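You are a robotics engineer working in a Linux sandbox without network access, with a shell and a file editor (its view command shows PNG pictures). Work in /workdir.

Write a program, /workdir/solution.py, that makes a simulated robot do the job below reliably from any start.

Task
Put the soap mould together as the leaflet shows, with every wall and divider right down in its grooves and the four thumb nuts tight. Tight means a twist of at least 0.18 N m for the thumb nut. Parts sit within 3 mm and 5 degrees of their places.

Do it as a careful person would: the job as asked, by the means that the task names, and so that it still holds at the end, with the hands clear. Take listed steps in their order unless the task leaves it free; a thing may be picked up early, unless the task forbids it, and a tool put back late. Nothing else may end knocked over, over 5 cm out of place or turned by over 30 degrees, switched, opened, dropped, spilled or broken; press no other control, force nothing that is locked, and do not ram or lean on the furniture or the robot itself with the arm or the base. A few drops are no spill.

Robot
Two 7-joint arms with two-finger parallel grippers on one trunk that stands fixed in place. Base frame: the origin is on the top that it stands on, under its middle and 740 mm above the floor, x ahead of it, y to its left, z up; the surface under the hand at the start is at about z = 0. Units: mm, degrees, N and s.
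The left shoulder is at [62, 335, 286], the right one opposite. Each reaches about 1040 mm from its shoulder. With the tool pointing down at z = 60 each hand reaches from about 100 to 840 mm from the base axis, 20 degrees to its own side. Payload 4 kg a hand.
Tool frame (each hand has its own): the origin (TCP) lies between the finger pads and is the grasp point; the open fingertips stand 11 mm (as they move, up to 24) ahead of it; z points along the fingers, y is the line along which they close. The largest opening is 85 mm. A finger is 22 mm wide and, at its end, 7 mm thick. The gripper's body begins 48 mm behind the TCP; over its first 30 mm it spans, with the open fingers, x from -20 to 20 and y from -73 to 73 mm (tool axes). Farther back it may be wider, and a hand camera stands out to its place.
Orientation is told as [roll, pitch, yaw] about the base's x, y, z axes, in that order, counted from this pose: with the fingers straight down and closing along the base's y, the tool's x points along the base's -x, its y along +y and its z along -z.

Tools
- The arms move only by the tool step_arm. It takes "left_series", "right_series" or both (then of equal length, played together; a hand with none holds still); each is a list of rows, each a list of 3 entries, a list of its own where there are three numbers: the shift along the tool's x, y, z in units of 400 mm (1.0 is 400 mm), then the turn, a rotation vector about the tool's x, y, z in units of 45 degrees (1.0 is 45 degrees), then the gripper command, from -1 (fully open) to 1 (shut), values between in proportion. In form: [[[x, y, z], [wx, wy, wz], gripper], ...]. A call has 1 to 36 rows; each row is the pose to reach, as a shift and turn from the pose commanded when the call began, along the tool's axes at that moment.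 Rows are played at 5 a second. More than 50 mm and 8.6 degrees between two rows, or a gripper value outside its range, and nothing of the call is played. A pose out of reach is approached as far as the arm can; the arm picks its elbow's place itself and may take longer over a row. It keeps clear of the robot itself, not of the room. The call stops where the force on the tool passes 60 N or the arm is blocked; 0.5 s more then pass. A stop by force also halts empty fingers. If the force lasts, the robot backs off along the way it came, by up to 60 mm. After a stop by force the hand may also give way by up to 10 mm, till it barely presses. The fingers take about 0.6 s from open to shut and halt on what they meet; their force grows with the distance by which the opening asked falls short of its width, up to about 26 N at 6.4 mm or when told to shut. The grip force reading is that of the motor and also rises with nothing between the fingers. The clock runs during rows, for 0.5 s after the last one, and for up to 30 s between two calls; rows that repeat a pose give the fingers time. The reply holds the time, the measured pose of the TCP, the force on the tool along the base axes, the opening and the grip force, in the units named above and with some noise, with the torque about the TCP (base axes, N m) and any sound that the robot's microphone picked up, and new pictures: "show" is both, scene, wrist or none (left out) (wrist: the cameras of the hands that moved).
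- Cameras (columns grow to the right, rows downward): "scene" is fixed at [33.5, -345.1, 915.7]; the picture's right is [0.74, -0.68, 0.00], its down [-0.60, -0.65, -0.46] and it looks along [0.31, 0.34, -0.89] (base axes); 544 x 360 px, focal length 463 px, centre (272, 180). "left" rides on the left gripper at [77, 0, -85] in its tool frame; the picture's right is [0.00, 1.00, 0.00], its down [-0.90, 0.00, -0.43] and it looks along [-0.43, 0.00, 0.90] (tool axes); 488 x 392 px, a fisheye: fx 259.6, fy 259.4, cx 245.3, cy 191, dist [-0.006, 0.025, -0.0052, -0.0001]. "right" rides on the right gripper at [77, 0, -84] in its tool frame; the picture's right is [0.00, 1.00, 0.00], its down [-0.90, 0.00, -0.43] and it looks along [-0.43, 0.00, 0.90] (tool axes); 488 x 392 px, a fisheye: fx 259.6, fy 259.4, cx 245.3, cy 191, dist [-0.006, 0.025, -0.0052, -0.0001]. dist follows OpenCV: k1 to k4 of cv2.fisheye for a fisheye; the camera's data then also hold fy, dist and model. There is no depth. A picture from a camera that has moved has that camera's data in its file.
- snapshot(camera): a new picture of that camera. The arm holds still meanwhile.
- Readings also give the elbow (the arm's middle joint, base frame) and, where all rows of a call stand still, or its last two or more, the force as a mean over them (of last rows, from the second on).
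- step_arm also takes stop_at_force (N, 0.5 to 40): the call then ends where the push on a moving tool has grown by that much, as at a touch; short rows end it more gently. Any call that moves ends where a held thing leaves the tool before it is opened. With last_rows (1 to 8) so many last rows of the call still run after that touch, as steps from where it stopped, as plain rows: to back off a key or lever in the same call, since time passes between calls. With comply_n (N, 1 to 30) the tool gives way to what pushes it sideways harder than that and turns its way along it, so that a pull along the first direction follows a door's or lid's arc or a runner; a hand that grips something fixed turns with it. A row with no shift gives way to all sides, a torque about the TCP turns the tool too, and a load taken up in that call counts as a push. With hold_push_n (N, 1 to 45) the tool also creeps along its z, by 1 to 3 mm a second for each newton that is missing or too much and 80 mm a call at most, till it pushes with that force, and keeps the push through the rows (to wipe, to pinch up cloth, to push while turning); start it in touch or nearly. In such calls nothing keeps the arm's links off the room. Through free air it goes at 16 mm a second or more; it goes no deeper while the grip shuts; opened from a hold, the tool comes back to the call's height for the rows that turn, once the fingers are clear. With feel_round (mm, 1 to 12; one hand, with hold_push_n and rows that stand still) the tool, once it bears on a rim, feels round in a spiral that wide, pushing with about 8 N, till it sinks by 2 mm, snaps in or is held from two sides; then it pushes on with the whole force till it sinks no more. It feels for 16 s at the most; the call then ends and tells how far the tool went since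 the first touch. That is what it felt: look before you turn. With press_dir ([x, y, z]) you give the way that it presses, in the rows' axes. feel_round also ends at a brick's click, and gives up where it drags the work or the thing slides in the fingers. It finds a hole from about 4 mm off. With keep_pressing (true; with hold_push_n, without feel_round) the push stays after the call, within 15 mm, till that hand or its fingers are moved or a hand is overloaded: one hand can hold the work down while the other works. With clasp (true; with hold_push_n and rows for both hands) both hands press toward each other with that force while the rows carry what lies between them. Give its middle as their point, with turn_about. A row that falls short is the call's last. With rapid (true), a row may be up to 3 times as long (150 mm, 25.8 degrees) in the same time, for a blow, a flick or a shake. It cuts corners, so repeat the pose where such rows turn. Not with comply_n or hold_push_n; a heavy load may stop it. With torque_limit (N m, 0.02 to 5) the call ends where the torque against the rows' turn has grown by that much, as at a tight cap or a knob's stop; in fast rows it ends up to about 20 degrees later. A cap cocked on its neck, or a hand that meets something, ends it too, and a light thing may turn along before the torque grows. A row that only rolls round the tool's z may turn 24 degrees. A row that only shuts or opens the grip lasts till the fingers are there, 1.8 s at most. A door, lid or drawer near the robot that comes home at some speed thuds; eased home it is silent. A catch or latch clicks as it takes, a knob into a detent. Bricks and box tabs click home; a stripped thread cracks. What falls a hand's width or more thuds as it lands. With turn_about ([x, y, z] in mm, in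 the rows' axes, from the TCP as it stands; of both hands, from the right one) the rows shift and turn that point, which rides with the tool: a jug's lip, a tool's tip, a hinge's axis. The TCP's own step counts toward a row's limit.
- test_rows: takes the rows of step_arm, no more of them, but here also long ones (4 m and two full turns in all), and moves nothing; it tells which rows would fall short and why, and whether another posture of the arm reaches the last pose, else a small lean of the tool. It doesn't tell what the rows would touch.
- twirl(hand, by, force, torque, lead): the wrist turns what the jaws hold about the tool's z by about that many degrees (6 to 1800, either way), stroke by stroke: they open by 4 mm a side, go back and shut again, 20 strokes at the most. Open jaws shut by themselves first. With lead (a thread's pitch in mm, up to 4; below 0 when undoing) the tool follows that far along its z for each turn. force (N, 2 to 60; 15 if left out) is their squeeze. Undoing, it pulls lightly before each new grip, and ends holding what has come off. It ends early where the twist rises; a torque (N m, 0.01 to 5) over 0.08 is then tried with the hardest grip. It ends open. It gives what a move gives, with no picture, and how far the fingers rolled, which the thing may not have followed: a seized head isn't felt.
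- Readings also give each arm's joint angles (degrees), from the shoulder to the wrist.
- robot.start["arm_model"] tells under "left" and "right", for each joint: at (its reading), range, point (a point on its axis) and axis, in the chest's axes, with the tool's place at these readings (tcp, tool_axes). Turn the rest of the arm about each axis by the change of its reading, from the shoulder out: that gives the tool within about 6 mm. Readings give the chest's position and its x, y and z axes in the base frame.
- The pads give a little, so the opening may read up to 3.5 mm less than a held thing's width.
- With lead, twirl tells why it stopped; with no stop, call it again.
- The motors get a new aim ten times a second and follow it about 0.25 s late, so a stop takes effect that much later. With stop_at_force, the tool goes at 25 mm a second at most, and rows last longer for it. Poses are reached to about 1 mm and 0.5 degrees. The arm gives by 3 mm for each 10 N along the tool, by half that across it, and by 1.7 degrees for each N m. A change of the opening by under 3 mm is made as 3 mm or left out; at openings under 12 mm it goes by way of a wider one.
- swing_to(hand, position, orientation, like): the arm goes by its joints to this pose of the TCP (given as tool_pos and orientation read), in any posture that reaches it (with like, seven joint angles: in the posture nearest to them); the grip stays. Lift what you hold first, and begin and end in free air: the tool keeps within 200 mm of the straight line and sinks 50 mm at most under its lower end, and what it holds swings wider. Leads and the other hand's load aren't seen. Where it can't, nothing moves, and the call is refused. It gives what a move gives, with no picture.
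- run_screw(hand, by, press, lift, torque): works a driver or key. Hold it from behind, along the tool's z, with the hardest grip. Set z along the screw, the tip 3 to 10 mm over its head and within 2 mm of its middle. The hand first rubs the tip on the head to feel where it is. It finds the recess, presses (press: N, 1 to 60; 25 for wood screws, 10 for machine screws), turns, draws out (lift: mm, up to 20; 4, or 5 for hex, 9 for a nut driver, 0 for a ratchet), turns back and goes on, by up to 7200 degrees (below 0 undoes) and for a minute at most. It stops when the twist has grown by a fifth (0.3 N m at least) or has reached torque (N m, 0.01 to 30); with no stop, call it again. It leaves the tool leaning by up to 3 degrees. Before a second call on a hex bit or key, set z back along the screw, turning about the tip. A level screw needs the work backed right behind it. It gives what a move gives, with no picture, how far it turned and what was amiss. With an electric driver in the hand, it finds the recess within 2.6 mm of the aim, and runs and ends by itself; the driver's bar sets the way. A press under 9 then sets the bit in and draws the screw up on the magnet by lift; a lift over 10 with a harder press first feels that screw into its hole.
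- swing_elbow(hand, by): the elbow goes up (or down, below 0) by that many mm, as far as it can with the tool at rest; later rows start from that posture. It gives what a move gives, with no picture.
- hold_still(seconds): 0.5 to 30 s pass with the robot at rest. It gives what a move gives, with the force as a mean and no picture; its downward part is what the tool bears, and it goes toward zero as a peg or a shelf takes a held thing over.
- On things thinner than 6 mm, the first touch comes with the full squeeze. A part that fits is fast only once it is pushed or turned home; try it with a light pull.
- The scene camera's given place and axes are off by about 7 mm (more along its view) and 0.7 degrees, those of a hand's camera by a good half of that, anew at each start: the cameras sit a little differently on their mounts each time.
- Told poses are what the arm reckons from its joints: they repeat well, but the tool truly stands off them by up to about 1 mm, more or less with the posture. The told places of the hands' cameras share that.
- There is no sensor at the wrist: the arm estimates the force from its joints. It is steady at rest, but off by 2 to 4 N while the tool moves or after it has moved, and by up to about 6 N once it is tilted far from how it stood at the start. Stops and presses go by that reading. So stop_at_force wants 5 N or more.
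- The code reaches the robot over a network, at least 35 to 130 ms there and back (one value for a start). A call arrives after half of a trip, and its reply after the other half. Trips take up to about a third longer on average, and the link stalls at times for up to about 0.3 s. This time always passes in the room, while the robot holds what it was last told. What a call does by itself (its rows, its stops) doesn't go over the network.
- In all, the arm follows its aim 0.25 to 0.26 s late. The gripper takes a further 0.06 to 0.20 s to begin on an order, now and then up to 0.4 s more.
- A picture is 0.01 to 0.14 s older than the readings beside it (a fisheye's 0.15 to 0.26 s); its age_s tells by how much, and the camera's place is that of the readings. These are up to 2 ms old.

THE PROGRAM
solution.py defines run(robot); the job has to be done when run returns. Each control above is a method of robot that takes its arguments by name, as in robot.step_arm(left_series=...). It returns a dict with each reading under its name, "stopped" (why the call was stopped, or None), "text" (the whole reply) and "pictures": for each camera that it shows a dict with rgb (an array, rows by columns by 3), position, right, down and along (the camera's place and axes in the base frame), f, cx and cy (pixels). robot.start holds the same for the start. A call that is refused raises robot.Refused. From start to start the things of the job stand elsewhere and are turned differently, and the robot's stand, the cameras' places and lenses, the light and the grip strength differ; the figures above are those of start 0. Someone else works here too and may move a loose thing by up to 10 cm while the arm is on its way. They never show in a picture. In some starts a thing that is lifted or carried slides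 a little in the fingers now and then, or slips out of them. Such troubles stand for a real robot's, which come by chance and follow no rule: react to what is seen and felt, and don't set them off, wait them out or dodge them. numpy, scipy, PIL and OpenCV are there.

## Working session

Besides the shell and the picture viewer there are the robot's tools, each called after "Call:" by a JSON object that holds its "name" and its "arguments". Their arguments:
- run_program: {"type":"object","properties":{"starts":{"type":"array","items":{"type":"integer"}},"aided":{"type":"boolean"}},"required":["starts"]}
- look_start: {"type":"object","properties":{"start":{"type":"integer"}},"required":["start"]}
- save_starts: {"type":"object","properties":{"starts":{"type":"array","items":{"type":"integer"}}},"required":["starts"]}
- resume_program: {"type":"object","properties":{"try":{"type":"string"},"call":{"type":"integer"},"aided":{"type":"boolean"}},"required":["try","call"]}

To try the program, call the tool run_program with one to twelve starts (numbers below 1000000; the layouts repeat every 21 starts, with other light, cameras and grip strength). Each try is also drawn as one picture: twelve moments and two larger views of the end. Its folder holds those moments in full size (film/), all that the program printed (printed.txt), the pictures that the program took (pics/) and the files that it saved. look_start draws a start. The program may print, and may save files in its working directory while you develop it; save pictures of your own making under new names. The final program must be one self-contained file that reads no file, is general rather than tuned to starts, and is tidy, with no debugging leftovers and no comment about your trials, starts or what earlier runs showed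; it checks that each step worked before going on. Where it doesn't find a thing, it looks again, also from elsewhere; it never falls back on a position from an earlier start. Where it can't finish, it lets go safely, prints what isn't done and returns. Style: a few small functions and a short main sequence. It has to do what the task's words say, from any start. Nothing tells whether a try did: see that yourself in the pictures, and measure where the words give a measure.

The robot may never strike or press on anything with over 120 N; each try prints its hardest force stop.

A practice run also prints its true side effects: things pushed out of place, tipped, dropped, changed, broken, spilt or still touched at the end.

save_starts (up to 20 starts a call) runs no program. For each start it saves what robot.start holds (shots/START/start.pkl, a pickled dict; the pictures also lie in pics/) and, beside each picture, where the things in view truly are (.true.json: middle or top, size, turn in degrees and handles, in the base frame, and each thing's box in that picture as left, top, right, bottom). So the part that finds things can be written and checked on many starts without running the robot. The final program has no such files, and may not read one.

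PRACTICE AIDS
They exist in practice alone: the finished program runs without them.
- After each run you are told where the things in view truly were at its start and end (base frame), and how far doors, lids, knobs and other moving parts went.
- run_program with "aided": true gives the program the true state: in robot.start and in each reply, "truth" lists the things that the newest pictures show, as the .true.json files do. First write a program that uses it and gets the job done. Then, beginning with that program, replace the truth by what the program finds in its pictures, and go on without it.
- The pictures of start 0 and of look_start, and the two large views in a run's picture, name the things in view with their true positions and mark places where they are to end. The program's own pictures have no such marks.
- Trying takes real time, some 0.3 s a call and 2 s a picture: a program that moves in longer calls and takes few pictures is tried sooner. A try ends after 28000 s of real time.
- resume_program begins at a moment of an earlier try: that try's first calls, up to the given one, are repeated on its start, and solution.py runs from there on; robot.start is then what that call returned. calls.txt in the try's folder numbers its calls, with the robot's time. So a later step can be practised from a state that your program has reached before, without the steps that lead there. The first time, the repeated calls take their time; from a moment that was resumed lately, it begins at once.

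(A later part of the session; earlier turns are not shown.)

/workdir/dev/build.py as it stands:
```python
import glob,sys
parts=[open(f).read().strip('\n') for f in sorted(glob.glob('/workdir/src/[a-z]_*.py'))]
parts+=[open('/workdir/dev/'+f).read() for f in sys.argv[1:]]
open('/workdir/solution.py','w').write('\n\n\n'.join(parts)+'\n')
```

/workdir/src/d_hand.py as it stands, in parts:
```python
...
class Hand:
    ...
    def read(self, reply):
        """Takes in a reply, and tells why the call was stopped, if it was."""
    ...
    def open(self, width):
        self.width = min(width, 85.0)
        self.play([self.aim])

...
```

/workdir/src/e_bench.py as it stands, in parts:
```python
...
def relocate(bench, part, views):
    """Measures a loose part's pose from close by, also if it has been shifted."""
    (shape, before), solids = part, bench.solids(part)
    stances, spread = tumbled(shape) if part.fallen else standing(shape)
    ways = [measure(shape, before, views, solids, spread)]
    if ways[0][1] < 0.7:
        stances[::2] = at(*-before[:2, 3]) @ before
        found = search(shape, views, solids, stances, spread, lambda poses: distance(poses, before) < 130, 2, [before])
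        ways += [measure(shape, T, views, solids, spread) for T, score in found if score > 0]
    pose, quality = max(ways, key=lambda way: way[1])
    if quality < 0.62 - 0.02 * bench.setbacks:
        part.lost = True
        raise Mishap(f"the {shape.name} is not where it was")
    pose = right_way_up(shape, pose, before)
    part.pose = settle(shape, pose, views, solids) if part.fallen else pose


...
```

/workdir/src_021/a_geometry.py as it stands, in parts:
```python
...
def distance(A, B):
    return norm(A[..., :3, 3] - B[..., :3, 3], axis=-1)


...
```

```bash
cd /workdir && python3 - <<'E'
import re
p='src/e_bench.py'; s=open(p).read()
s=s.replace("""    pose, quality = max(ways, key=lambda way: way[1])
    if quality < 0.62""","""    pose, quality = max(((T, quality + 0.08 * (distance(T, before) < 8)) for T, quality in ways), key=lambda way: way[1])
    if quality < 0.62""")
open(p,'w').write(s)
E
grep -n "0.08 \* (distance" src/e_bench.py; timeout 500 python3 dev/fake.py 0 2>&1 | tail -30
```

```text
175:    pose, quality = max(((T, quality + 0.08 * (distance(T, before) < 8)) for T, quality in ways), key=lambda way: way[1])
  grasp left end wall [ 301. -152.   34. -179.    0.] grip [ 0.   0.  16.9  0.   0.   0. ] roll -70 tilt 0 t 88
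    let go left [ 403.  243.   40. -179.    0.] roll -21 tilt 0
  grasp left end wall [ 457. -150.   34.    1.    0.] grip [  0.    0.   16.9   0.    0.  180. ] roll -57 tilt 0 t 130
    let go left [407.  35.  40.   1.   0.] roll -47 tilt 0
  grasp left long divider [ 371.  424.   30. -179.    0.] grip [ 0.   0.  22.6  0.   0.   0. ] roll 10 tilt 0 t 170
    let go left [405. 139.  42.  91.   0.] roll 54 tilt 0
  grasp left short divider [ 306. -207.   30.    1.    0.] grip [17.   0.  22.6  0.   0.   0. ] roll 110 tilt 0 t 211
    let go left [ 406.   89.   42. -179.    0.] roll -43 tilt 0
  grasp right short divider [ 454. -205.   30. -179.    0.] grip [17.   0.  22.6  0.   0.   0. ] roll 33 tilt 0 t 256
    let go right [ 405.  139.   42. -179.    0.] roll 69 tilt 0
  grasp left short divider [ 340.  478.   30. -179.    0.] grip [-17.    0.   22.6   0.    0.    0. ] roll 20 tilt 0 t 299
    let go left [ 404.  189.   42. -179.    0.] roll -28 tilt 0
  grasp right clamp bar [ 360. -259.   25. -179.    0.] grip [ 0.   0.  18.2  0.   0.   0. ] roll 28 tilt 0 t 342
    let go right [ 407.   35.   71. -179.    0.] roll 61 tilt 0
  grasp right clamp bar [ 361. -313.   25. -179.    0.] grip [ 0.   0.  18.2  0.   0.   0. ] roll 18 tilt 0 t 374
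    let go right [ 403.  243.   71. -179.    0.] roll 73 tilt 0
  grasp right thumb nut [208. 270.  13. 180.  90.] grip [-15.2   0.    2.5   0.  -90.    0. ] roll 91 tilt 0 t 407
    let go right [ 326. -138.   20.  150.   90.] roll 81 tilt 0
  grasp right thumb nut [ 326. -138.   20.  -30.   90.] grip [14.6  0.  17.1  0.  45.   0. ] roll -57 tilt 45 t 435
    let go right [ 403.  -76.   15. -101.    0.] roll -59 tilt 45
  grasp right thumb nut [403. -76.  15. -71.   0.] grip [ 0.   0.  17.7  0.   0.   0. ] roll -57 tilt 0 t 461
    let go right [313.  33.  91. -59.   0.] roll -51 tilt 0
  grasp right thumb nut [249. 177.  17. -89.   0.] grip [ 0.   0.  17.7  0.   0.   0. ] roll -7 tilt 0 t 505
    let go right [309. 241.  91. -89.   0.] roll -10 tilt 0
  grasp right thumb nut [255. 129.  17. -94.   0.] grip [ 0.   0.  17.7  0.   0.   0. ] roll -4 tilt 0 t 547
    let go right [ 501.   37.   91. -119.    0.] roll -6 tilt 0
  grasp left thumb nut [251.  47.  17. 121.   0.] grip [ 0.   0.  17.7  0.   0.   0. ] roll -3 tilt 0 t 595
    let go left [497. 245.  91. 166.   0.] roll -3 tilt 0
The mould is together and its nuts are tight.
t 1006.0999999999973 {'choose_pick': 10.0, 'choose_pick#': 32, 'choose_seat': 0.1, 'choose_seat#': 16, 'choose_spot': 3.2, 'choose_spot#': 2, 'tighten': 0.2, 'tighten#': 4}
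```

```bash
cd /workdir && python3 dev/build.py log.py && cp -r src src_022 && python3 -c "import ast;ast.parse(open('solution.py').read())"
```

```text
(no output)
```

Call:
{"name": "run_program", "arguments": {"starts": [146,130,150,151,165,167,147,148,149,152], "aided": true}}

```text
start 146: the program ran to its end; ended at 1744 s after 609 calls; force stops 0; side effects: none; picture: runs/022_start146/film.png
truly, at the start (base frame, mm): mould base middle [310.0, 140.0, 53.0], turned -90.0 degrees; long wall middle [280.0, 370.0, 34.0], turned 0.0 degrees; end wall middle [202.0, -150.0, 34.0], turned 180.0 degrees; clamp bar middle [260.0, -258.0, 25.0], turned -90.0 degrees; long wall middle [280.0, 316.0, 34.0], turned 0.0 degrees; end wall middle [358.0, -150.0, 34.0], turned 0.0 degrees; clamp bar middle [260.0, -312.0, 25.0], turned -90.0 degrees; long divider middle [280.0, 425.0, 30.0], turned 0.0 degrees; short divider middle [206.0, -205.0, 30.0], turned 0.0 degrees; short divider middle [354.0, -205.0, 30.0], turned 0.0 degrees; short divider middle [250.0, 480.0, 30.0], turned 0.0 degrees; thumb nut middle [155.0, 245.0, 17.0], turned -90.0 degrees; thumb nut middle [134.0, 170.0, 17.0], turned 33.0 degrees; thumb nut middle [121.0, 105.0, 11.0], turned -159.0 degrees; thumb nut middle [155.0, 50.0, 17.0], turned -90.0 degrees; mould leaflet middle [545.0, 95.0, 133.0], turned -90.0 degrees
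truly, at the end (base frame, mm): mould base middle [310.0, 141.0, 53.0], turned -90.0 degrees; long wall middle [239.0, 141.0, 46.0], turned -90.0 degrees; end wall middle [311.0, 246.0, 46.0], turned 180.0 degrees; clamp bar middle [311.0, 246.0, 77.0], turned -90.0 degrees; long wall middle [381.0, 141.0, 46.0], turned 90.0 degrees; end wall middle [311.0, 37.0, 46.0], turned 0.0 degrees; clamp bar middle [311.0, 38.0, 77.0], turned -90.0 degrees; long divider middle [310.0, 141.0, 48.0], turned -90.0 degrees; short divider middle [310.0, 142.0, 48.0], turned 180.0 degrees; short divider middle [310.0, 91.0, 48.0], turned 0.0 degrees; short divider middle [311.0, 191.0, 48.0], turned 0.0 degrees; thumb nut middle [216.0, 245.0, 91.0], turned 93.0 degrees; thumb nut middle [404.0, 37.0, 91.0], turned -145.0 degrees; thumb nut middle [216.0, 37.0, 91.0], turned -107.0 degrees; thumb nut middle [405.0, 245.0, 91.0], turned -177.0 degrees; mould leaflet middle [545.0, 95.0, 133.0], turned -90.0 degrees
Setback: the thumb nut is not tight
The mould is together and its nuts are tight.

start 130: the program ran to its end; ended at 1852 s after 638 calls; force stops 0; side effects: none; picture: runs/022_start130/film.png
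truly, at the start (base frame, mm): mould base middle [310.0, 140.0, 53.0], turned -90.0 degrees; long wall middle [264.0, 379.0, 34.0], turned 6.0 degrees; end wall middle [202.0, -150.0, 34.0], turned 180.0 degrees; clamp bar middle [260.0, -258.0, 25.0], turned -90.0 degrees; long wall middle [280.0, 316.0, 34.0], turned 0.0 degrees; end wall middle [358.0, -150.0, 34.0], turned 0.0 degrees; clamp bar middle [260.0, -312.0, 25.0], turned -90.0 degrees; long divider middle [280.0, 425.0, 30.0], turned 0.0 degrees; short divider middle [206.0, -205.0, 30.0], turned 0.0 degrees; short divider middle [354.0, -205.0, 30.0], turned 0.0 degrees; short divider middle [250.0, 480.0, 30.0], turned 0.0 degrees; thumb nut middle [155.0, 245.0, 17.0], turned -90.0 degrees; thumb nut middle [122.0, 184.0, 12.0], turned 131.0 degrees; thumb nut middle [170.0, 118.0, 17.0], turned -102.0 degrees; thumb nut middle [131.0, 58.0, 17.0], turned 27.0 degrees; mould leaflet middle [545.0, 95.0, 133.0], turned -90.0 degrees
truly, at the end (base frame, mm): mould base middle [310.0, 142.0, 53.0], turned -90.0 degrees; long wall middle [382.0, 142.0, 46.0], turned 90.0 degrees; end wall middle [311.0, 246.0, 46.0], turned 180.0 degrees; clamp bar middle [310.0, 39.0, 77.0], turned -90.0 degrees; long wall middle [239.0, 143.0, 46.0], turned -90.0 degrees; end wall middle [310.0, 38.0, 46.0], turned 0.0 degrees; clamp bar middle [310.0, 245.0, 77.0], turned -90.0 degrees; long divider middle [310.0, 142.0, 48.0], turned -90.0 degrees; short divider middle [309.0, 143.0, 48.0], turned 180.0 degrees; short divider middle [309.0, 93.0, 48.0], turned 0.0 degrees; short divider middle [310.0, 192.0, 48.0], turned 0.0 degrees; thumb nut middle [404.0, 246.0, 91.0], turned -164.0 degrees; thumb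 nut middle [216.0, 246.0, 91.0], turned 73.0 degrees; thumb nut middle [404.0, 38.0, 91.0], turned -143.0 degrees; thumb nut middle [216.0, 38.0, 91.0], turned 7.0 degrees; mould leaflet middle [545.0, 95.0, 133.0], turned -90.0 degrees
The mould is together and its nuts are tight.

start 150: the program ran to its end; ended at 985 s after 537 calls; force stops 0; side effects: none; picture: runs/022_start150/film.png
truly, at the start (base frame, mm): mould base middle [310.0, 140.0, 53.0], turned -90.0 degrees; long wall middle [280.0, 370.0, 34.0], turned 0.0 degrees; end wall middle [202.0, -150.0, 34.0], turned 180.0 degrees; clamp bar middle [260.0, -258.0, 25.0], turned -90.0 degrees; long wall middle [280.0, 316.0, 34.0], turned 0.0 degrees; end wall middle [358.0, -150.0, 34.0], turned 0.0 degrees; clamp bar middle [260.0, -312.0, 25.0], turned -90.0 degrees; long divider middle [280.0, 425.0, 30.0], turned 0.0 degrees; short divider middle [206.0, -205.0, 30.0], turned 0.0 degrees; short divider middle [354.0, -205.0, 30.0], turned 0.0 degrees; short divider middle [250.0, 480.0, 30.0], turned 0.0 degrees; thumb nut middle [121.0, 259.0, 12.0], turned 93.0 degrees; thumb nut middle [142.0, 208.0, 17.0], turned -108.0 degrees; thumb nut middle [121.0, 117.0, 12.0], turned 85.0 degrees; thumb nut middle [132.0, 57.0, 17.0], turned 22.0 degrees; mould leaflet middle [548.0, 163.0, 133.0], turned -90.0 degrees
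truly, at the end (base frame, mm): mould base middle [310.0, 140.0, 53.0], turned -90.0 degrees; long wall middle [239.0, 140.0, 46.0], turned -90.0 degrees; end wall middle [311.0, 244.0, 46.0], turned -180.0 degrees; clamp bar middle [260.0, -258.0, 25.0], turned -90.0 degrees; long wall middle [382.0, 140.0, 46.0], turned 90.0 degrees; end wall middle [311.0, 36.0, 46.0], turned 0.0 degrees; clamp bar middle [260.0, -312.0, 25.0], turned -90.0 degrees; long divider middle [310.0, 140.0, 48.0], turned -90.0 degrees; short divider middle [311.0, 90.0, 48.0], turned -180.0 degrees; short divider middle [330.0, -30.0, 11.0], turned 1.0 degrees; short divider middle [310.0, 190.0, 48.0], turned 0.0 degrees; thumb nut middle [121.0, 259.0, 12.0], turned 93.0 degrees; thumb nut middle [142.0, 208.0, 17.0], turned -108.0 degrees; thumb nut middle [121.0, 117.0, 12.0], turned 83.0 degrees; thumb nut middle [132.0, 57.0, 17.0], turned 22.0 degrees; mould leaflet middle [548.0, 163.0, 133.0], turned -90.0 degrees
Setback: the short divider slipped out of the fingers
Setback: no hand can get at the short divider
Setback: no hand can get at the short divider
Setback: no hand can get at the short divider
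Setback: no hand can get at the short divider
Setback: no hand can get at the short divider
Setback: no hand can get at the short divider
Setback: no hand can get at the short divider
Setback: no hand can get at the short divider
Setback: no hand can get at the short divider
Setback: no hand can get at the short divider
Setback: no hand can get at the short divider
Setback: no hand can get at the short divider
Setback: no hand can get at the short divider
Setback: no hand can get at the short divider
Setback: no hand can get at the short divider
Not done. Still to fit: 1 x short divider, 2 x clamp bar, 4 x thumb nut - nuts still to tighten: 4

start 151: the program ran to its end; ended at 1767 s after 592 calls; force stops 0; side effects: none; picture: runs/022_start151/film.png
truly, at the start (base frame, mm): mould base middle [310.0, 140.0, 53.0], turned -90.0 degrees; long wall middle [264.0, 379.0, 34.0], turned 6.0 degrees; end wall middle [202.0, -150.0, 34.0], turned 180.0 degrees; clamp bar middle [260.0, -258.0, 25.0], turned -90.0 degrees; long wall middle [280.0, 316.0, 34.0], turned 0.0 degrees; end wall middle [358.0, -150.0, 34.0], turned 0.0 degrees; clamp bar middle [260.0, -312.0, 25.0], turned -90.0 degrees; long divider middle [280.0, 425.0, 30.0], turned 0.0 degrees; short divider middle [206.0, -205.0, 30.0], turned 0.0 degrees; short divider middle [354.0, -205.0, 30.0], turned 0.0 degrees; short divider middle [250.0, 480.0, 30.0], turned 0.0 degrees; thumb nut middle [155.0, 245.0, 17.0], turned -90.0 degrees; thumb nut middle [122.0, 184.0, 12.0], turned 131.0 degrees; thumb nut middle [170.0, 118.0, 17.0], turned -102.0 degrees; thumb nut middle [131.0, 58.0, 17.0], turned 27.0 degrees; mould leaflet middle [545.0, 95.0, 133.0], turned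 -90.0 degrees
truly, at the end (base frame, mm): mould base middle [311.0, 143.0, 53.0], turned -90.0 degrees; long wall middle [382.0, 143.0, 46.0], turned 90.0 degrees; end wall middle [311.0, 246.0, 46.0], turned -180.0 degrees; clamp bar middle [311.0, 246.0, 77.0], turned -90.0 degrees; long wall middle [240.0, 143.0, 46.0], turned -90.0 degrees; end wall middle [311.0, 38.0, 46.0], turned 0.0 degrees; clamp bar middle [310.0, 39.0, 77.0], turned -90.0 degrees; long divider middle [310.0, 143.0, 48.0], turned -90.0 degrees; short divider middle [310.0, 142.0, 48.0], turned 180.0 degrees; short divider middle [311.0, 93.0, 48.0], turned 0.0 degrees; short divider middle [310.0, 192.0, 48.0], turned 0.0 degrees; thumb nut middle [217.0, 39.0, 91.0], turned -96.0 degrees; thumb nut middle [217.0, 247.0, 91.0], turned -1.0 degrees; thumb nut middle [405.0, 39.0, 91.0], turned -177.0 degrees; thumb nut middle [405.0, 247.0, 91.0], turned 74.0 degrees; mould leaflet middle [545.0, 95.0, 133.0], turned -90.0 degrees
The mould is together and its nuts are tight.

start 165: the program ran to its end; ended at 1700 s after 574 calls; force stops 0; side effects: none; picture: runs/022_start165/film.png
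truly, at the start (base frame, mm): mould base middle [310.0, 140.0, 53.0], turned -90.0 degrees; long wall middle [280.0, 370.0, 34.0], turned 0.0 degrees; end wall middle [202.0, -150.0, 34.0], turned 180.0 degrees; clamp bar middle [260.0, -258.0, 25.0], turned -90.0 degrees; long wall middle [280.0, 316.0, 34.0], turned 0.0 degrees; end wall middle [358.0, -150.0, 34.0], turned 0.0 degrees; clamp bar middle [260.0, -312.0, 25.0], turned -90.0 degrees; long divider middle [280.0, 425.0, 30.0], turned 0.0 degrees; short divider middle [206.0, -205.0, 30.0], turned 0.0 degrees; short divider middle [354.0, -205.0, 30.0], turned 0.0 degrees; short divider middle [250.0, 480.0, 30.0], turned 0.0 degrees; thumb nut middle [121.0, 232.0, 12.0], turned 50.0 degrees; thumb nut middle [155.0, 180.0, 17.0], turned -90.0 degrees; thumb nut middle [121.0, 120.0, 10.0], turned 23.0 degrees; thumb nut middle [155.0, 50.0, 17.0], turned -90.0 degrees; mould leaflet middle [545.0, 95.0, 133.0], turned -90.0 degrees
truly, at the end (base frame, mm): mould base middle [310.0, 140.0, 53.0], turned -90.0 degrees; long wall middle [238.0, 141.0, 46.0], turned -90.0 degrees; end wall middle [310.0, 244.0, 46.0], turned 180.0 degrees; clamp bar middle [309.0, 37.0, 77.0], turned -90.0 degrees; long wall middle [381.0, 140.0, 46.0], turned 90.0 degrees; end wall middle [309.0, 36.0, 46.0], turned 0.0 degrees; clamp bar middle [310.0, 243.0, 77.0], turned -90.0 degrees; long divider middle [310.0, 140.0, 48.0], turned -90.0 degrees; short divider middle [310.0, 141.0, 48.0], turned 180.0 degrees; short divider middle [309.0, 90.0, 48.0], turned 0.0 degrees; short divider middle [310.0, 190.0, 48.0], turned 0.0 degrees; thumb nut middle [216.0, 244.0, 91.0], turned -127.0 degrees; thumb nut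 middle [404.0, 36.0, 91.0], turned 96.0 degrees; thumb nut middle [216.0, 36.0, 91.0], turned 44.0 degrees; thumb nut middle [404.0, 244.0, 91.0], turned 11.0 degrees; mould leaflet middle [545.0, 95.0, 133.0], turned -90.0 degrees
Setback: the thumb nut has not gone down its thread
The mould is together and its nuts are tight.

start 167: the program ran to its end; ended at 1674 s after 576 calls; force stops 0; side effects: none; picture: runs/022_start167/film.png
truly, at the start (base frame, mm): mould base middle [310.0, 140.0, 53.0], turned -90.0 degrees; long wall middle [280.0, 370.0, 34.0], turned 0.0 degrees; end wall middle [202.0, -150.0, 34.0], turned 180.0 degrees; clamp bar middle [260.0, -258.0, 25.0], turned -90.0 degrees; long wall middle [280.0, 316.0, 34.0], turned 0.0 degrees; end wall middle [358.0, -150.0, 34.0], turned 0.0 degrees; clamp bar middle [260.0, -312.0, 25.0], turned -90.0 degrees; long divider middle [280.0, 425.0, 30.0], turned 0.0 degrees; short divider middle [206.0, -205.0, 30.0], turned 0.0 degrees; short divider middle [354.0, -205.0, 30.0], turned 0.0 degrees; short divider middle [250.0, 480.0, 30.0], turned 0.0 degrees; thumb nut middle [155.0, 245.0, 17.0], turned -90.0 degrees; thumb nut middle [134.0, 170.0, 17.0], turned 33.0 degrees; thumb nut middle [121.0, 105.0, 11.0], turned -159.0 degrees; thumb nut middle [155.0, 50.0, 17.0], turned -90.0 degrees; mould leaflet middle [545.0, 95.0, 133.0], turned -90.0 degrees
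truly, at the end (base frame, mm): mould base middle [311.0, 137.0, 53.0], turned -91.0 degrees; long wall middle [382.0, 136.0, 46.0], turned 89.0 degrees; end wall middle [313.0, 242.0, 46.0], turned 179.0 degrees; clamp bar middle [309.0, 34.0, 77.0], turned -91.0 degrees; long wall middle [240.0, 140.0, 46.0], turned -91.0 degrees; end wall middle [308.0, 33.0, 46.0], turned -1.0 degrees; clamp bar middle [314.0, 242.0, 77.0], turned -91.0 degrees; long divider middle [311.0, 138.0, 48.0], turned -91.0 degrees; short divider middle [309.0, 88.0, 48.0], turned -1.0 degrees; short divider middle [310.0, 138.0, 48.0], turned -1.0 degrees; short divider middle [312.0, 188.0, 48.0], turned -1.0 degrees; thumb nut middle [402.0, 31.0, 91.0], turned -163.0 degrees; thumb nut middle [220.0, 244.0, 91.0], turned 96.0 degrees; thumb nut middle [214.0, 36.0, 91.0], turned -108.0 degrees; thumb nut middle [408.0, 239.0, 91.0], turned 176.0 degrees; mould leaflet middle [545.0, 95.0, 133.0], turned -90.0 degrees
The mould is together and its nuts are tight.

start 147: the program ran to its end; ended at 1824 s after 614 calls; force stops 0; side effects: none; picture: runs/022_start147/film.png
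truly, at the start (base frame, mm): mould base middle [405.0, 139.0, 53.0], turned -89.0 degrees; long wall middle [372.0, 369.0, 34.0], turned 1.0 degrees; end wall middle [301.0, -152.0, 34.0], turned -179.0 degrees; clamp bar middle [360.0, -259.0, 25.0], turned -89.0 degrees; long wall middle [372.0, 315.0, 34.0], turned 1.0 degrees; end wall middle [457.0, -150.0, 34.0], turned 1.0 degrees; clamp bar middle [361.0, -313.0, 25.0], turned -89.0 degrees; long divider middle [371.0, 424.0, 30.0], turned 1.0 degrees; short divider middle [306.0, -207.0, 30.0], turned 1.0 degrees; short divider middle [454.0, -205.0, 30.0], turned 1.0 degrees; short divider middle [340.0, 479.0, 30.0], turned 1.0 degrees; thumb nut middle [208.0, 270.0, 13.0], turned 98.0 degrees; thumb nut middle [249.0, 177.0, 17.0], turned -89.0 degrees; thumb nut middle [255.0, 129.0, 17.0], turned 116.0 degrees; thumb nut middle [251.0, 47.0, 17.0], turned -89.0 degrees; mould board middle [375.0, 94.0, 11.0], turned -89.0 degrees
truly, at the end (base frame, mm): mould base middle [404.0, 140.0, 53.0], turned -90.0 degrees; long wall middle [476.0, 141.0, 46.0], turned 90.0 degrees; end wall middle [403.0, 244.0, 46.0], turned -179.0 degrees; clamp bar middle [404.0, 245.0, 77.0], turned -90.0 degrees; long wall middle [333.0, 140.0, 46.0], turned -89.0 degrees; end wall middle [405.0, 36.0, 46.0], turned 0.0 degrees; clamp bar middle [405.0, 36.0, 77.0], turned -90.0 degrees; long divider middle [404.0, 141.0, 48.0], turned -89.0 degrees; short divider middle [405.0, 141.0, 48.0], turned 1.0 degrees; short divider middle [405.0, 90.0, 48.0], turned 1.0 degrees; short divider middle [403.0, 190.0, 48.0], turned 1.0 degrees; thumb nut middle [498.0, 245.0, 91.0], turned -39.0 degrees; thumb nut middle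 [310.0, 244.0, 91.0], turned -81.0 degrees; thumb nut middle [499.0, 37.0, 91.0], turned 50.0 degrees; thumb nut middle [311.0, 36.0, 91.0], turned -85.0 degrees; blue t-shirt middle [160.0, 672.0, 37.0], its own corners (two of the hem, then the upper outer ends) [[142.0, 630.0, 8.0], [147.0, 696.0, 7.0], [143.0, 763.0, 7.0], [204.0, 617.0, 7.0]], the middle of its top edge [171.0, 711.0, 42.0], 20% lying open
The mould is together and its nuts are tight.

start 148: the program ran to its end; ended at 1702 s after 584 calls; force stops 0; side effects: none; picture: runs/022_start148/film.png
truly, at the start (base frame, mm): mould base middle [410.0, 140.0, 53.0], turned -90.0 degrees; long wall middle [380.0, 370.0, 34.0], turned 0.0 degrees; end wall middle [302.0, -150.0, 34.0], turned 180.0 degrees; clamp bar middle [360.0, -258.0, 25.0], turned -90.0 degrees; long wall middle [380.0, 316.0, 34.0], turned 0.0 degrees; end wall middle [458.0, -150.0, 34.0], turned 0.0 degrees; clamp bar middle [360.0, -312.0, 25.0], turned -90.0 degrees; long divider middle [380.0, 425.0, 30.0], turned 0.0 degrees; short divider middle [306.0, -205.0, 30.0], turned 0.0 degrees; short divider middle [454.0, -205.0, 30.0], turned 0.0 degrees; short divider middle [350.0, 480.0, 30.0], turned 0.0 degrees; thumb nut middle [255.0, 245.0, 17.0], turned -90.0 degrees; thumb nut middle [265.0, 188.0, 17.0], turned 88.0 degrees; thumb nut middle [255.0, 115.0, 17.0], turned -90.0 degrees; thumb nut middle [255.0, 50.0, 17.0], turned -90.0 degrees; mould leaflet middle [643.0, 125.0, 133.0], turned -90.0 degrees
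truly, at the end (base frame, mm): mould base middle [410.0, 141.0, 53.0], turned -90.0 degrees; long wall middle [481.0, 141.0, 46.0], turned 90.0 degrees; end wall middle [411.0, 245.0, 46.0], turned 180.0 degrees; clamp bar middle [409.0, 37.0, 77.0], turned -90.0 degrees; long wall middle [339.0, 142.0, 46.0], turned -90.0 degrees; end wall middle [410.0, 37.0, 46.0], turned 0.0 degrees; clamp bar middle [411.0, 245.0, 77.0], turned -91.0 degrees; long divider middle [410.0, 141.0, 48.0], turned -90.0 degrees; short divider middle [410.0, 141.0, 48.0], turned 0.0 degrees; short divider middle [410.0, 91.0, 48.0], turned -1.0 degrees; short divider middle [410.0, 191.0, 48.0], turned 0.0 degrees; thumb nut middle [315.0, 37.0, 91.0], turned -97.0 degrees; thumb nut middle [317.0, 245.0, 91.0], turned 79.0 degrees; thumb nut middle [505.0, 244.0, 91.0], turned -101.0 degrees; thumb nut middle [503.0, 36.0, 91.0], turned -168.0 degrees; blue t-shirt middle [161.0, 672.0, 37.0], its own corners (two of the hem, then the upper outer ends) [[143.0, 630.0, 8.0], [148.0, 696.0, 7.0], [143.0, 763.0, 7.0], [204.0, 617.0, 7.0]], the middle of its top edge [171.0, 711.0, 42.0], 20% lying open
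The mould is together and its nuts are tight.

start 149: the program ran to its end; ended at 1650 s after 561 calls; force stops 0; side effects: none; picture: runs/022_start149/film.png
truly, at the start (base frame, mm): mould base middle [410.0, 140.0, 53.0], turned -90.0 degrees; long wall middle [383.0, 357.0, 34.0], turned -177.0 degrees; end wall middle [302.0, -150.0, 34.0], turned 180.0 degrees; clamp bar middle [360.0, -258.0, 25.0], turned -90.0 degrees; long wall middle [380.0, 316.0, 34.0], turned 0.0 degrees; end wall middle [458.0, -150.0, 34.0], turned 0.0 degrees; clamp bar middle [360.0, -312.0, 25.0], turned -90.0 degrees; long divider middle [380.0, 425.0, 30.0], turned 0.0 degrees; short divider middle [306.0, -205.0, 30.0], turned 0.0 degrees; short divider middle [454.0, -205.0, 30.0], turned 0.0 degrees; short divider middle [350.0, 480.0, 30.0], turned 0.0 degrees; thumb nut middle [255.0, 245.0, 17.0], turned -90.0 degrees; thumb nut middle [255.0, 180.0, 17.0], turned -90.0 degrees; thumb nut middle [255.0, 115.0, 17.0], turned -90.0 degrees; thumb nut middle [255.0, 50.0, 17.0], turned -90.0 degrees; mould leaflet middle [651.0, 76.0, 133.0], turned -90.0 degrees
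truly, at the end (base frame, mm): mould base middle [410.0, 141.0, 53.0], turned -90.0 degrees; long wall middle [481.0, 141.0, 46.0], turned 90.0 degrees; end wall middle [410.0, 37.0, 46.0], turned 0.0 degrees; clamp bar middle [410.0, 38.0, 77.0], turned -90.0 degrees; long wall middle [339.0, 142.0, 46.0], turned -90.0 degrees; end wall middle [411.0, 245.0, 46.0], turned 180.0 degrees; clamp bar middle [411.0, 245.0, 77.0], turned -91.0 degrees; long divider middle [410.0, 141.0, 48.0], turned -90.0 degrees; short divider middle [410.0, 141.0, 48.0], turned 0.0 degrees; short divider middle [410.0, 91.0, 48.0], turned -1.0 degrees; short divider middle [411.0, 191.0, 48.0], turned 0.0 degrees; thumb nut middle [503.0, 37.0, 91.0], turned 121.0 degrees; thumb nut middle [317.0, 246.0, 91.0], turned -115.0 degrees; thumb nut middle [505.0, 245.0, 91.0], turned -98.0 degrees; thumb nut middle [315.0, 38.0, 91.0], turned -112.0 degrees; blue t-shirt middle [161.0, 672.0, 37.0], its own corners (two of the hem, then the upper outer ends) [[143.0, 630.0, 8.0], [148.0, 696.0, 7.0], [143.0, 763.0, 7.0], [204.0, 617.0, 7.0]], the middle of its top edge [171.0, 711.0, 42.0], 20% lying open
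The mould is together and its nuts are tight.

start 152: the program ran to its end; ended at 1771 s after 627 calls; force stops 0; side effects: none; picture: runs/022_start152/film.png
truly, at the start (base frame, mm): mould base middle [410.0, 140.0, 53.0], turned -90.0 degrees; long wall middle [380.0, 370.0, 34.0], turned 0.0 degrees; end wall middle [302.0, -150.0, 34.0], turned 180.0 degrees; clamp bar middle [360.0, -258.0, 25.0], turned -90.0 degrees; long wall middle [380.0, 316.0, 34.0], turned 0.0 degrees; end wall middle [458.0, -150.0, 34.0], turned 0.0 degrees; clamp bar middle [360.0, -312.0, 25.0], turned -90.0 degrees; long divider middle [380.0, 425.0, 30.0], turned 0.0 degrees; short divider middle [306.0, -205.0, 30.0], turned 0.0 degrees; short divider middle [454.0, -205.0, 30.0], turned 0.0 degrees; short divider middle [350.0, 480.0, 30.0], turned 0.0 degrees; thumb nut middle [255.0, 245.0, 17.0], turned -90.0 degrees; thumb nut middle [255.0, 180.0, 17.0], turned -90.0 degrees; thumb nut middle [221.0, 96.0, 11.0], turned 149.0 degrees; thumb nut middle [234.0, 39.0, 17.0], turned -136.0 degrees; mould leaflet middle [645.0, 95.0, 133.0], turned -90.0 degrees
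truly, at the end (base frame, mm): mould base middle [410.0, 140.0, 53.0], turned -90.0 degrees; long wall middle [481.0, 140.0, 46.0], turned 90.0 degrees; end wall middle [411.0, 245.0, 46.0], turned 180.0 degrees; clamp bar middle [411.0, 245.0, 77.0], turned -91.0 degrees; long wall middle [339.0, 141.0, 46.0], turned -90.0 degrees; end wall middle [410.0, 36.0, 46.0], turned 0.0 degrees; clamp bar middle [411.0, 37.0, 77.0], turned -90.0 degrees; long divider middle [411.0, 141.0, 48.0], turned -90.0 degrees; short divider middle [410.0, 141.0, 48.0], turned 0.0 degrees; short divider middle [410.0, 91.0, 48.0], turned 0.0 degrees; short divider middle [411.0, 191.0, 48.0], turned 0.0 degrees; thumb nut middle [505.0, 244.0, 91.0], turned -145.0 degrees; thumb nut middle [317.0, 245.0, 91.0], turned -106.0 degrees; thumb nut middle [504.0, 36.0, 91.0], turned -45.0 degrees; thumb nut middle [316.0, 37.0, 91.0], turned -165.0 degrees; blue t-shirt middle [161.0, 672.0, 37.0], its own corners (two of the hem, then the upper outer ends) [[143.0, 630.0, 8.0], [148.0, 696.0, 7.0], [143.0, 763.0, 7.0], [204.0, 617.0, 7.0]], the middle of its top edge [171.0, 711.0, 42.0], 20% lying open
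Setback: the long divider is not where it was
Setback: the short divider is not where it was
The mould is together and its nuts are tight.
```

```bash
cd /workdir && grep -n "slipped" runs/022_start150/diag.txt | head; cat dev/dg.sh; awk '$1>=285 && $1<=345' runs/022_start150/diag.txt | cut -c1-220 | head -70
```

```text
159: 239  439.8      MISHAP in put the short divider slipped out of the fingers
#!/bin/bash
# dg.sh run from to [width]
awk -v a=$2 -v b=$3 '$1+0>=a && $1+0<=b' /workdir/runs/$1/diag.txt | sed -E -e 's/"(right|left) joints allow[^"]*",? ?//; s/\{.hand.: .(right|left)., //; s/, .press_dir.: \[[^]]*\]//; s/; the commanded pose[^|]*//; s/stopped in row ([0-9]+) \((right|left) hand\): /r\1 /; s/the force on the tool changed by as much as was asked/TOUCH/; s/ +/ /g; s/M \[[^]]*\] //; s/TRUE d=/T/; s/step_arm //; s/\| \[\]//' | cut -c1-${4:-200}
 293  535.5    -> search short divider [287, 289] [ 331.   -38.    30.  -179.3    0. ] -0.04 cpu 2.6
 293  535.5    -> search short divider [287, 289] [330.3 -29.7  12.2 179.2  88.5] 0.84 cpu 2.4
 293  535.5    pick short divider [330.3 -29.7  12.2 179.2  88.5] fallen
 293  535.5      MISHAP in choose_pick no hand can get at the short divider
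 293  535.5  install short divider 2 setbacks 4
 293  535.5    look_around base [310.7 140.4  27.   -0.1   0. ]
 302  554.1    mould [296, 298, 300, 302] q 0.84 moved [-0.1  0.2  0. ] TRUE d=[-0.6 -0.6 -0. ] dyaw 0 tilt 0
 302  554.1    look_around short divider [330.3 -29.7  12.2 179.2  88.5]
 311  568.7    -> search short divider [305, 307] [ 330.9  -37.5   30.  -179.6    0. ] -0.02 cpu 2.0
 311  568.7    -> search short divider [305, 307] [330.9 -29.7  12.1   0.3  89. ] 0.83 cpu 1.8
 311  568.7    pick short divider [ 207.2 -204.8   30.    -0.4    0. ] 
 313  575.9      -> choose_pick left grip [17.   0.  22.6  0.   0.   0. ] roll 102 tilt 0
 317  584.6      -> refine short divider [315, 317] q 0.86 moved [-1.2 -0.1  0.  -0.   0.   0.1] TRUE d=[ 0.  -0.1 -0. ] dyaw 0 tilt 0
 317  584.6      -> relocate [ 206.  -204.9   30.    -0.2    0. ] TRUE d=[ 0.  -0.1 -0. ] dyaw 0 tilt 0
 318  584.6      -> choose_pick left grip [17.   0.  22.6  0.   0.   0. ] roll 102 tilt 0
 321  590.8      -> grasp width 3.9 off [-0.   0.   0.4  0.   0.2  0. ]
 324  594.1    put left [  0. -50.  21. 180.   0.] roll -52
 326  600.5      mould [326] q 0.84 moved [-0.1 -0.5  0.1] TRUE d=[-0.5 -0.1 -0. ] dyaw 0 tilt 0
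 326  600.5      -> refine short divider [326] q 0.66 moved [-0.   0.9 -0.  -0.   0.  -0.1] TRUE d=[0.4 0.8 0.1] dyaw 0 tilt 0
 328  602.8      mould [328] q 0.77 moved [-0.  -0.  -0.1] TRUE d=[-0.4 -0.1 -0. ] dyaw 0 tilt 0
 328  602.8      -> refine short divider [328] q 0.73 moved [-0.   0.7 -0.  -0.   0.   0. ] TRUE d=[-0.   1.  -0.1] dyaw -0 tilt 0
 332  617.8      step_arm left {'stop_at_force': 7} pos [293.7, 90.0, 70.3] F [1.1, 1.5, 1.9] M [-0.26, 0.03, -0.07] w 3.9 | stopped in row 23 (left hand): the force on the tool changed by as much as was asked; the comma
 332  617.8      -> work_in 0.1
 332  617.8      let go at [   0.4  -50.4   21.1 -179.8    0.2] F [1.1, 1.5, 1.9] w 3.9
 334  619.6    misfit
 338  623.7      mould [336, 338] q 0.77 moved [ 0.  -0.   0.1] TRUE d=[-0.4 -0.1 -0. ] dyaw -0 tilt 0
 338  623.7      -> refine short divider [336, 338] q 0.86 moved [-1.5  0.2  1.1 -0.   1.3 -0.2] TRUE d=[-0.9  0.1 -1.1] dyaw 0 tilt 0
 338  623.7    -> misfit [-1.5  0.2  1.1 -0.   1.3 -0.2]
 338  623.7  install short divider 1 setbacks 0
 338  623.7    pick short divider [330.9 -29.7  12.1   0.3  89. ] fallen
 338  623.7      MISHAP in choose_pick no hand can get at the short divider
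 339  625.9  install short divider 1 setbacks 1
 339  625.9    look_around base [310.4 140.1  27.    0.1   0. ]
```

View /workdir/runs/022_start150/film.png

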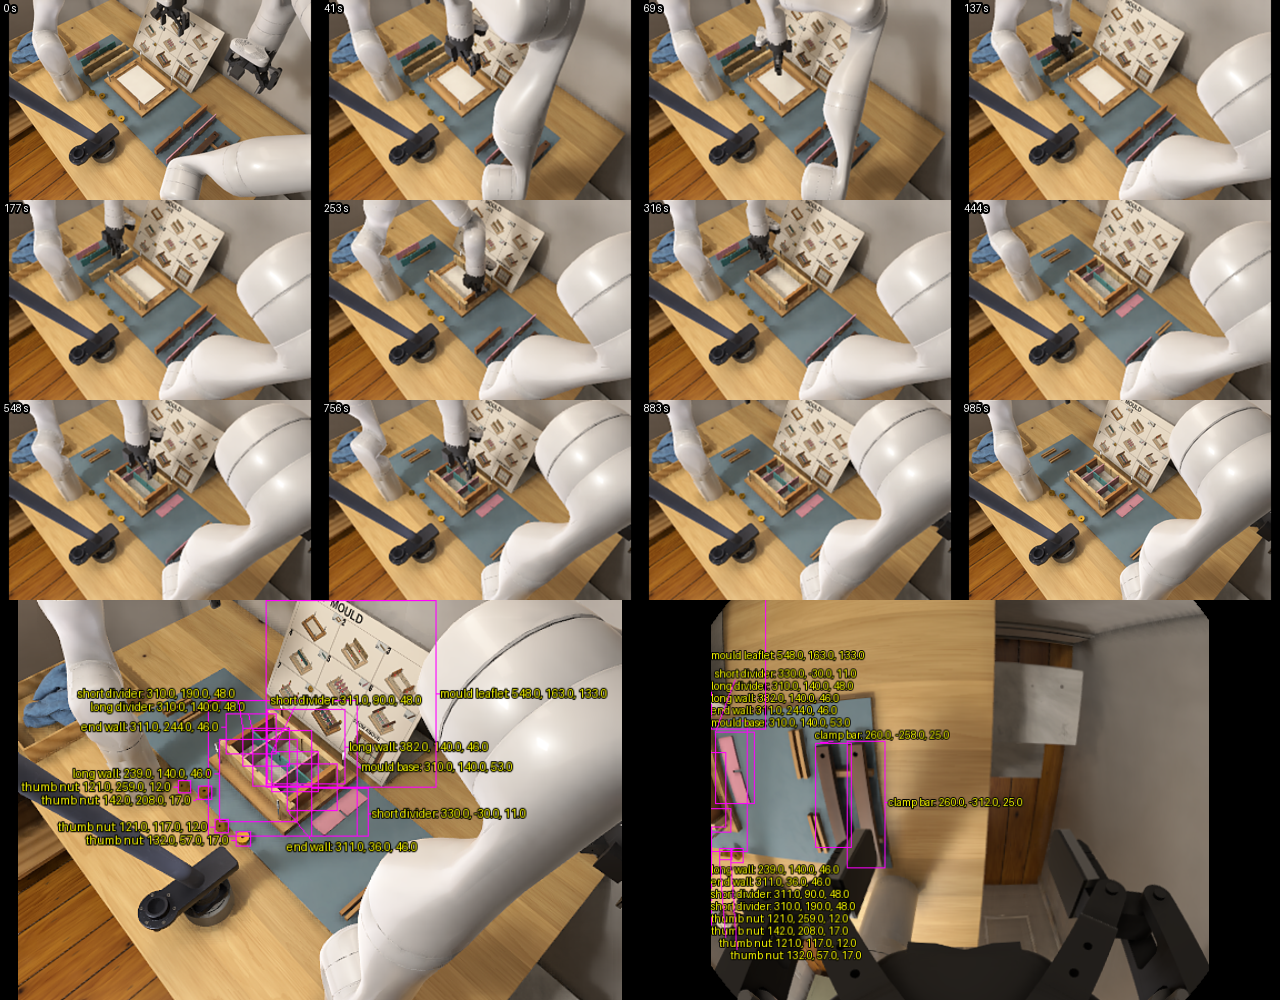

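```bash
cd /workdir && ls dev; cat dev/res*.py 2>/dev/null | head -60; ls runs/022_start150; sed -n 1,5p runs/022_start150/calls.txt; sed -n 336,342p runs/022_start150/calls.txt; dev/dg.sh 022_start150 225 275 180
```

```text
build.py
cal0.py
cal1.py
cal13.pkl
cal5.pkl
calls.py
col1.py
dg.sh
drop.py
fake.py
geo.py
hand1.py
hand2.py
log.py
look1.py
mini.py
nuts.py
nutset.pkl
off.py
p1.py
probe_twirl.py
puts.py
reach1.py
reach2.py
rep.py
rl.py
s1.py
s2.py
s3.py
s4.py
s5.py
s6.py
s7.py
s8.py
sheet.py
short.py
showlog.py
sv.py
t1.py
t2.py
t3.py
t4.py
thead.py
trace.py
calls.txt
diag.txt
film
film.png
log.pkl
pics
printed.txt
solution.py
1 4.4 s step_arm
2 8.6 s step_arm
3 11.2 s step_arm
4 17.5 s swing_to
5 19.3 s step_arm
336 621.7 s step_arm
337 622.9 s step_arm
338 623.7 s step_arm
339 625.9 s step_arm
340 627.4 s step_arm
341 628.1 s step_arm
342 629.2 s step_arm
 227 423.9 -> choose_pick right grip [-17. 0. 22.6 0. 0. 0. ] roll 37 tilt 0
 231 429.1 -> refine short divider [229, 231] q 0.90 moved [ 0.2 0.1 0. -0. 0. -0. ] T[-0.2 0.3 -0. ] dyaw 0 tilt 0
 231 429.1 -> relocate [ 354.2 -205.3 30. 179.8 0. ] T[-0.2 0.3 -0. ] dyaw 0 tilt 0
 232 429.1 -> choose_pick right grip [-17. 0. 22.6 0. 0. 0. ] roll 37 tilt 0
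 235 435.6 -> grasp width 3.9 off [-0.1 0. -0. 0. -0.2 0. ]
 238 438.2 put right [ 0. -50. 21. 180. 0.] roll 73
 239 439.8 right {} pos [336.9, 27.3, 175.4] F [0.1, -0.4, 0.9] w 0.0 | r6 the held thing left the tool| ['heard: thud']
 239 439.8 MISHAP in put the short divider slipped out of the fingers
 239 439.8 install short divider 2 setbacks 1
 239 439.8 look_around base [310.3 140. 27. -0.1 0. ]
 248 454.4 mould [242, 244, 246, 248] q 0.86 moved [ 0.1 0.6 -0. ] T[-0.4 -0.6 -0. ] dyaw 0 tilt 0
 248 454.4 look_around short divider [319.9 27.3 152.8 179.8 0.2]
 257 469.1 -> search short divider [251, 253] [ 334.7 -31.1 30. -179.5 0. ] -0.09 cpu 2.7
 257 469.1 -> search short divider [251, 253] [ 330.9 -29.5 11.7 -178.6 91.5] 0.85 cpu 2.5
 257 469.1 pick short divider [ 330.9 -29.5 11.7 -178.6 91.5] fallen
 257 469.1 MISHAP in choose_pick no hand can get at the short divider
 257 469.1 install short divider 2 setbacks 2
 257 469.1 look_around base [310.4 140.6 27. -0.1 0. ]
 266 488.2 mould [260, 262, 264, 266] q 0.88 moved [ 0.1 -0.2 -0. ] T[-0.5 -0.5 -0. ] dyaw 0 tilt 0
 266 488.2 look_around short divider [ 330.9 -29.5 11.7 -178.6 91.5]
 275 502.1 -> search short divider [269, 271] [ 331.1 -37.2 30. -179.9 0. ] -0.06 cpu 2.6
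 275 502.1 -> search short divider [269, 271] [330.5 -29.9 12.5 0. 89.1] 0.85 cpu 2.4
 275 502.1 pick short divider [330.5 -29.9 12.5 0. 89.1] fallen
 275 502.1 MISHAP in choose_pick no hand can get at the short divider
 275 502.1 install short divider 2 setbacks 3
 275 502.1 look_around base [310.5 140.5 27. -0.1 0. ]
```

```bash
cd /workdir && for s in 146 165 152; do echo == $s; grep -n -B9 -A6 "MISHAP" runs/022_start$s/diag.txt | sed -E -e 's/^[0-9]+[-:]//; s/"(right|left) joints allow[^"]*",? ?//; s/\{.hand.: .(right|left)., //; s/M \[[^]]*\] //; s/TRUE d=/T/; s/ +/ /g' | cut -c1-230; done
```

```text
== 146
 545 1494.2 mould [543, 545] q 0.79 moved [-0.7 -0.5 -0.5] T[ 0.3 0.9 -0. ] dyaw 0 tilt 0
 545 1494.2 -> refine thumb nut [543, 545] q 0.94 moved [-0.3 -0.6 -3.5 -0.7 -1. -0. ] T[-0.3 0. -1.5] dyaw 0 tilt 0
 545 1494.2 -> misfit [-0.3 -0.6 -3.5 -0.7 -1. -0. ]
 547 1527.5 twirl right 'by': 600, 'lead': 1.0, 'torque': 0.3} pos [216.3, 245.0, 110.9] F [-0.1, -4.0, 0.7] w 41.9 | the twist at the wrist rose to the torque asked for | ['fingers rolled: 201.0', 'strokes: 4']
 550 1542.6 twirl right 'by': 600, 'lead': 1.0, 'torque': 0.3} pos [216.3, 244.8, 111.0] F [-0.8, -0.2, -1.3] w 41.9 | the twist at the wrist rose to the torque asked for | ['fingers rolled: 22.0', 'strokes: 2']
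 553 1546.4 misfit
 557 1550.9 mould [555, 557] q 0.81 moved [-0.2 0.4 -0.1] T[ 0.5 0.5 -0. ] dyaw 0 tilt 0
 557 1550.9 -> refine thumb nut [555, 557] q 0.91 moved [-0.2 -0.5 -3.3 -1.2 -1.1 0.1] T[ 0.7 -0.6 -2.7] dyaw 0 tilt 0
 557 1550.9 -> misfit [-0.2 -0.5 -3.3 -1.2 -1.1 0.1]
 557 1550.9 MISHAP in tighten the thumb nut is not tight
 557 1550.9 tighten [-94. 104. 70. 180. 0.]
 558 1550.9 misfit
 562 1555.8 mould [560, 562] q 0.82 moved [-0. 0.2 0. ] T[ 0.5 0.2 -0. ] dyaw 0 tilt 0
 562 1555.8 -> refine thumb nut [560, 562] q 0.88 moved [-0.1 -0. -4.4 -0.6 -1.2 -0. ] T[ 0.8 -0.3 -1.6] dyaw 0 tilt 0
 562 1555.8 -> misfit [-0.1 -0. -4.4 -0.6 -1.2 -0. ]
 564 1573.7 twirl right 'by': 600, 'lead': 1.0, 'torque': 0.27} pos [215.9, 244.3, 109.9] F [-2.0, -2.3, 1.3] w 41.9 | the twist at the wrist rose to the torque asked for | ['fingers rolled: 23.0', 'strokes: 2']
== 165
 383 795.5 -> refine thumb nut [381, 383] q 0.94 moved [-0.5 0. 1.2 -0.2 1.1 -0. ] T[ 0.3 0.2 -1.2] dyaw 0 tilt 0
 383 795.5 -> misfit [-0.5 0. 1.2 -0.2 1.1 -0. ]
 385 847.0 twirl right 'by': 600, 'lead': 1.0, 'torque': 0.3} pos [215.5, 243.3, 112.8] F [0.8, 2.0, -1.3] w 42.0 | None | ['fingers rolled: 600.0', 'strokes: 5']
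 388 897.1 twirl right 'by': 600, 'lead': 1.0, 'torque': 0.3} pos [215.6, 243.4, 111.4] F [2.6, 1.8, -1.9] w 41.2 | None | ['fingers rolled: 600.0', 'strokes: 5']
 391 946.4 twirl right 'by': np.float64(600.0), 'lead': 1.0, 'torque': 0.3} pos [215.7, 243.8, 108.9] F [1.0, 1.5, -1.6] w 40.0 | None | ['fingers rolled: 600.0', 'strokes: 5']
 394 950.5 misfit
 398 954.5 mould [396, 398] q 0.80 moved [0.1 0.1 0.1] T[ 0.4 1. -0. ] dyaw 0 tilt 0
 398 954.5 -> refine thumb nut [396, 398] q 0.93 moved [-0.8 0.2 -2.8 -1.4 2.2 0.1] T[ 0.3 -0.2 -2.2] dyaw 0 tilt 0
 398 954.5 -> misfit [-0.8 0.2 -2.8 -1.4 2.2 0.1]
 398 954.5 MISHAP in start_nut the thumb nut has not gone down its thread
 398 954.5 start_nut 3
 399 954.5 misfit
 403 959.3 mould [401, 403] q 0.81 moved [-0.2 0. -0. ] T[ 0.7 1. -0. ] dyaw 0 tilt 0
 403 959.3 -> refine thumb nut [401, 403] q 0.93 moved [-0.5 -0. -3.6 -1.3 1.4 0. ] T[ 0.5 0.1 -1.4] dyaw 0 tilt 0
 403 959.3 -> misfit [-0.5 -0. -3.6 -1.3 1.4 0. ]
 405 999.0 twirl right 'by': np.float64(495.7449199696305), 'lead': 1.0, 'torque': 0.3} pos [215.1, 244.0, 109.9] F [1.3, 0.8, -0.8] w 41.6 | None | ['fingers rolled: 496.0', 'strokes: 4']
== 152
 169 321.5 mould [167, 169] q 0.90 moved [ 0. -0.2 -0. ] T[ 1.5 0.1 -0. ] dyaw 0 tilt 0
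 169 321.5 -> refine end wall [167, 169] q 0.93 moved [-0.3 -0.3 1.7 -0. -0.3 -0.2] T[ 1. -0.2 -1.7] dyaw 0 tilt 0
 169 321.5 -> misfit [-0.3 -0.3 1.7 -0. -0.3 -0.2]
 169 321.5 install long divider 1 setbacks 0
 169 321.5 pick long divider [379.7 425.4 30. -0.4 0. ] 
 170 321.5 -> choose_pick left grip [ 0. 0. 22.6 0. 0. 0. ] roll 11 tilt 0
 174 329.3 -> refine long divider [172, 174] q 0.47 moved [ 0.9 1. 0. -0. 0. 0.2] T[ 1.2 0.6 -0. ] dyaw 0 tilt 0
 174 329.3 -> search long divider [172, 174] [378.2 424.3 30. -0.1 0. ] 0.62 [ 257. 425.8 30. -179.7 0. ] -0.24 cpu 1.7
 174 329.3 -> refine long divider [172, 174] q 0.48 moved [ 0.5 0.1 0. 0. -0. -0.1] T[ 1.3 0.6 -0. ] dyaw 0 tilt 0
 174 329.3 MISHAP in relocate the long divider is not where it was
 175 333.2 install long divider 1 setbacks 1
 175 333.2 look_around base [408.5 139.9 27. -0.1 0. ]
 183 343.7 mould [177, 179, 181, 183] q 0.84 moved [0.4 1.2 0. ] T[ 1.1 -1.1 -0. ] dyaw 0 tilt 0
 183 343.7 look_around long divider [379.7 425.4 30. 179.6 0. ]
 191 356.8 -> search long divider [185, 187] [ 379.4 424.6 30. -179.9 0. ] 0.44 cpu 2.4
 191 356.8 pick long divider [ 379.4 424.6 30. -179.9 0. ] 
--
 243 445.7 mould [241, 243] q 0.81 moved [0.5 0.1 0. ] T[ 1.2 -0.6 -0. ] dyaw 0 tilt 0
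 243 445.7 -> refine short divider [241, 243] q 0.91 moved [-0.5 -0.2 2. -0. -0. -0. ] T[ 1.6 -0.8 -2. ] dyaw 0 tilt 0
 243 445.7 -> misfit [-0.5 -0.2 2. -0. -0. -0. ]
 243 445.7 install short divider 2 setbacks 0
 243 445.7 pick short divider [ 453.9 -204.3 30. 0.2 0. ] 
 246 450.8 -> choose_pick right grip [17. 0. 22.6 0. 0. 0. ] roll 34 tilt 0
 250 457.4 -> refine short divider [248, 250] q 0.49 moved [-0.1 0.3 0. -0. 0. 0.2] T[ 0.1 -0.4 -0. ] dyaw -0 tilt 0
 250 457.4 -> search short divider [248, 250] [ 452.5 -205. 30. -0.1 0. ] 0.58 [ 406.6 -206.6 30. 0.6 0. ] -0.67 cpu 1.7
 250 457.4 -> refine short divider [248, 250] q 0.48 moved [ 1.5 0.3 0. 0. -0. 0.4] T[ 0.1 -0.4 -0. ] dyaw -0 tilt 0
 250 457.4 MISHAP in relocate the short divider is not where it was
 251 461.3 install short divider 2 setbacks 1
 251 461.3 look_around base [408.8 140.6 27. -0.2 0. ]
 260 476.8 mould [254, 256, 258, 260] q 0.85 moved [0.4 0.5 0. ] T[ 0.8 -1.1 -0. ] dyaw 0 tilt 0
 260 476.8 look_around short divider [ 453.9 -204.3 30. -179.8 0. ]
 269 488.3 -> search short divider [263, 265] [ 453.8 -205.1 30. 0.1 0. ] 0.57 cpu 2.7
 269 488.3 pick short divider [ 453.8 -205.1 30. 0.1 0. ] 
```

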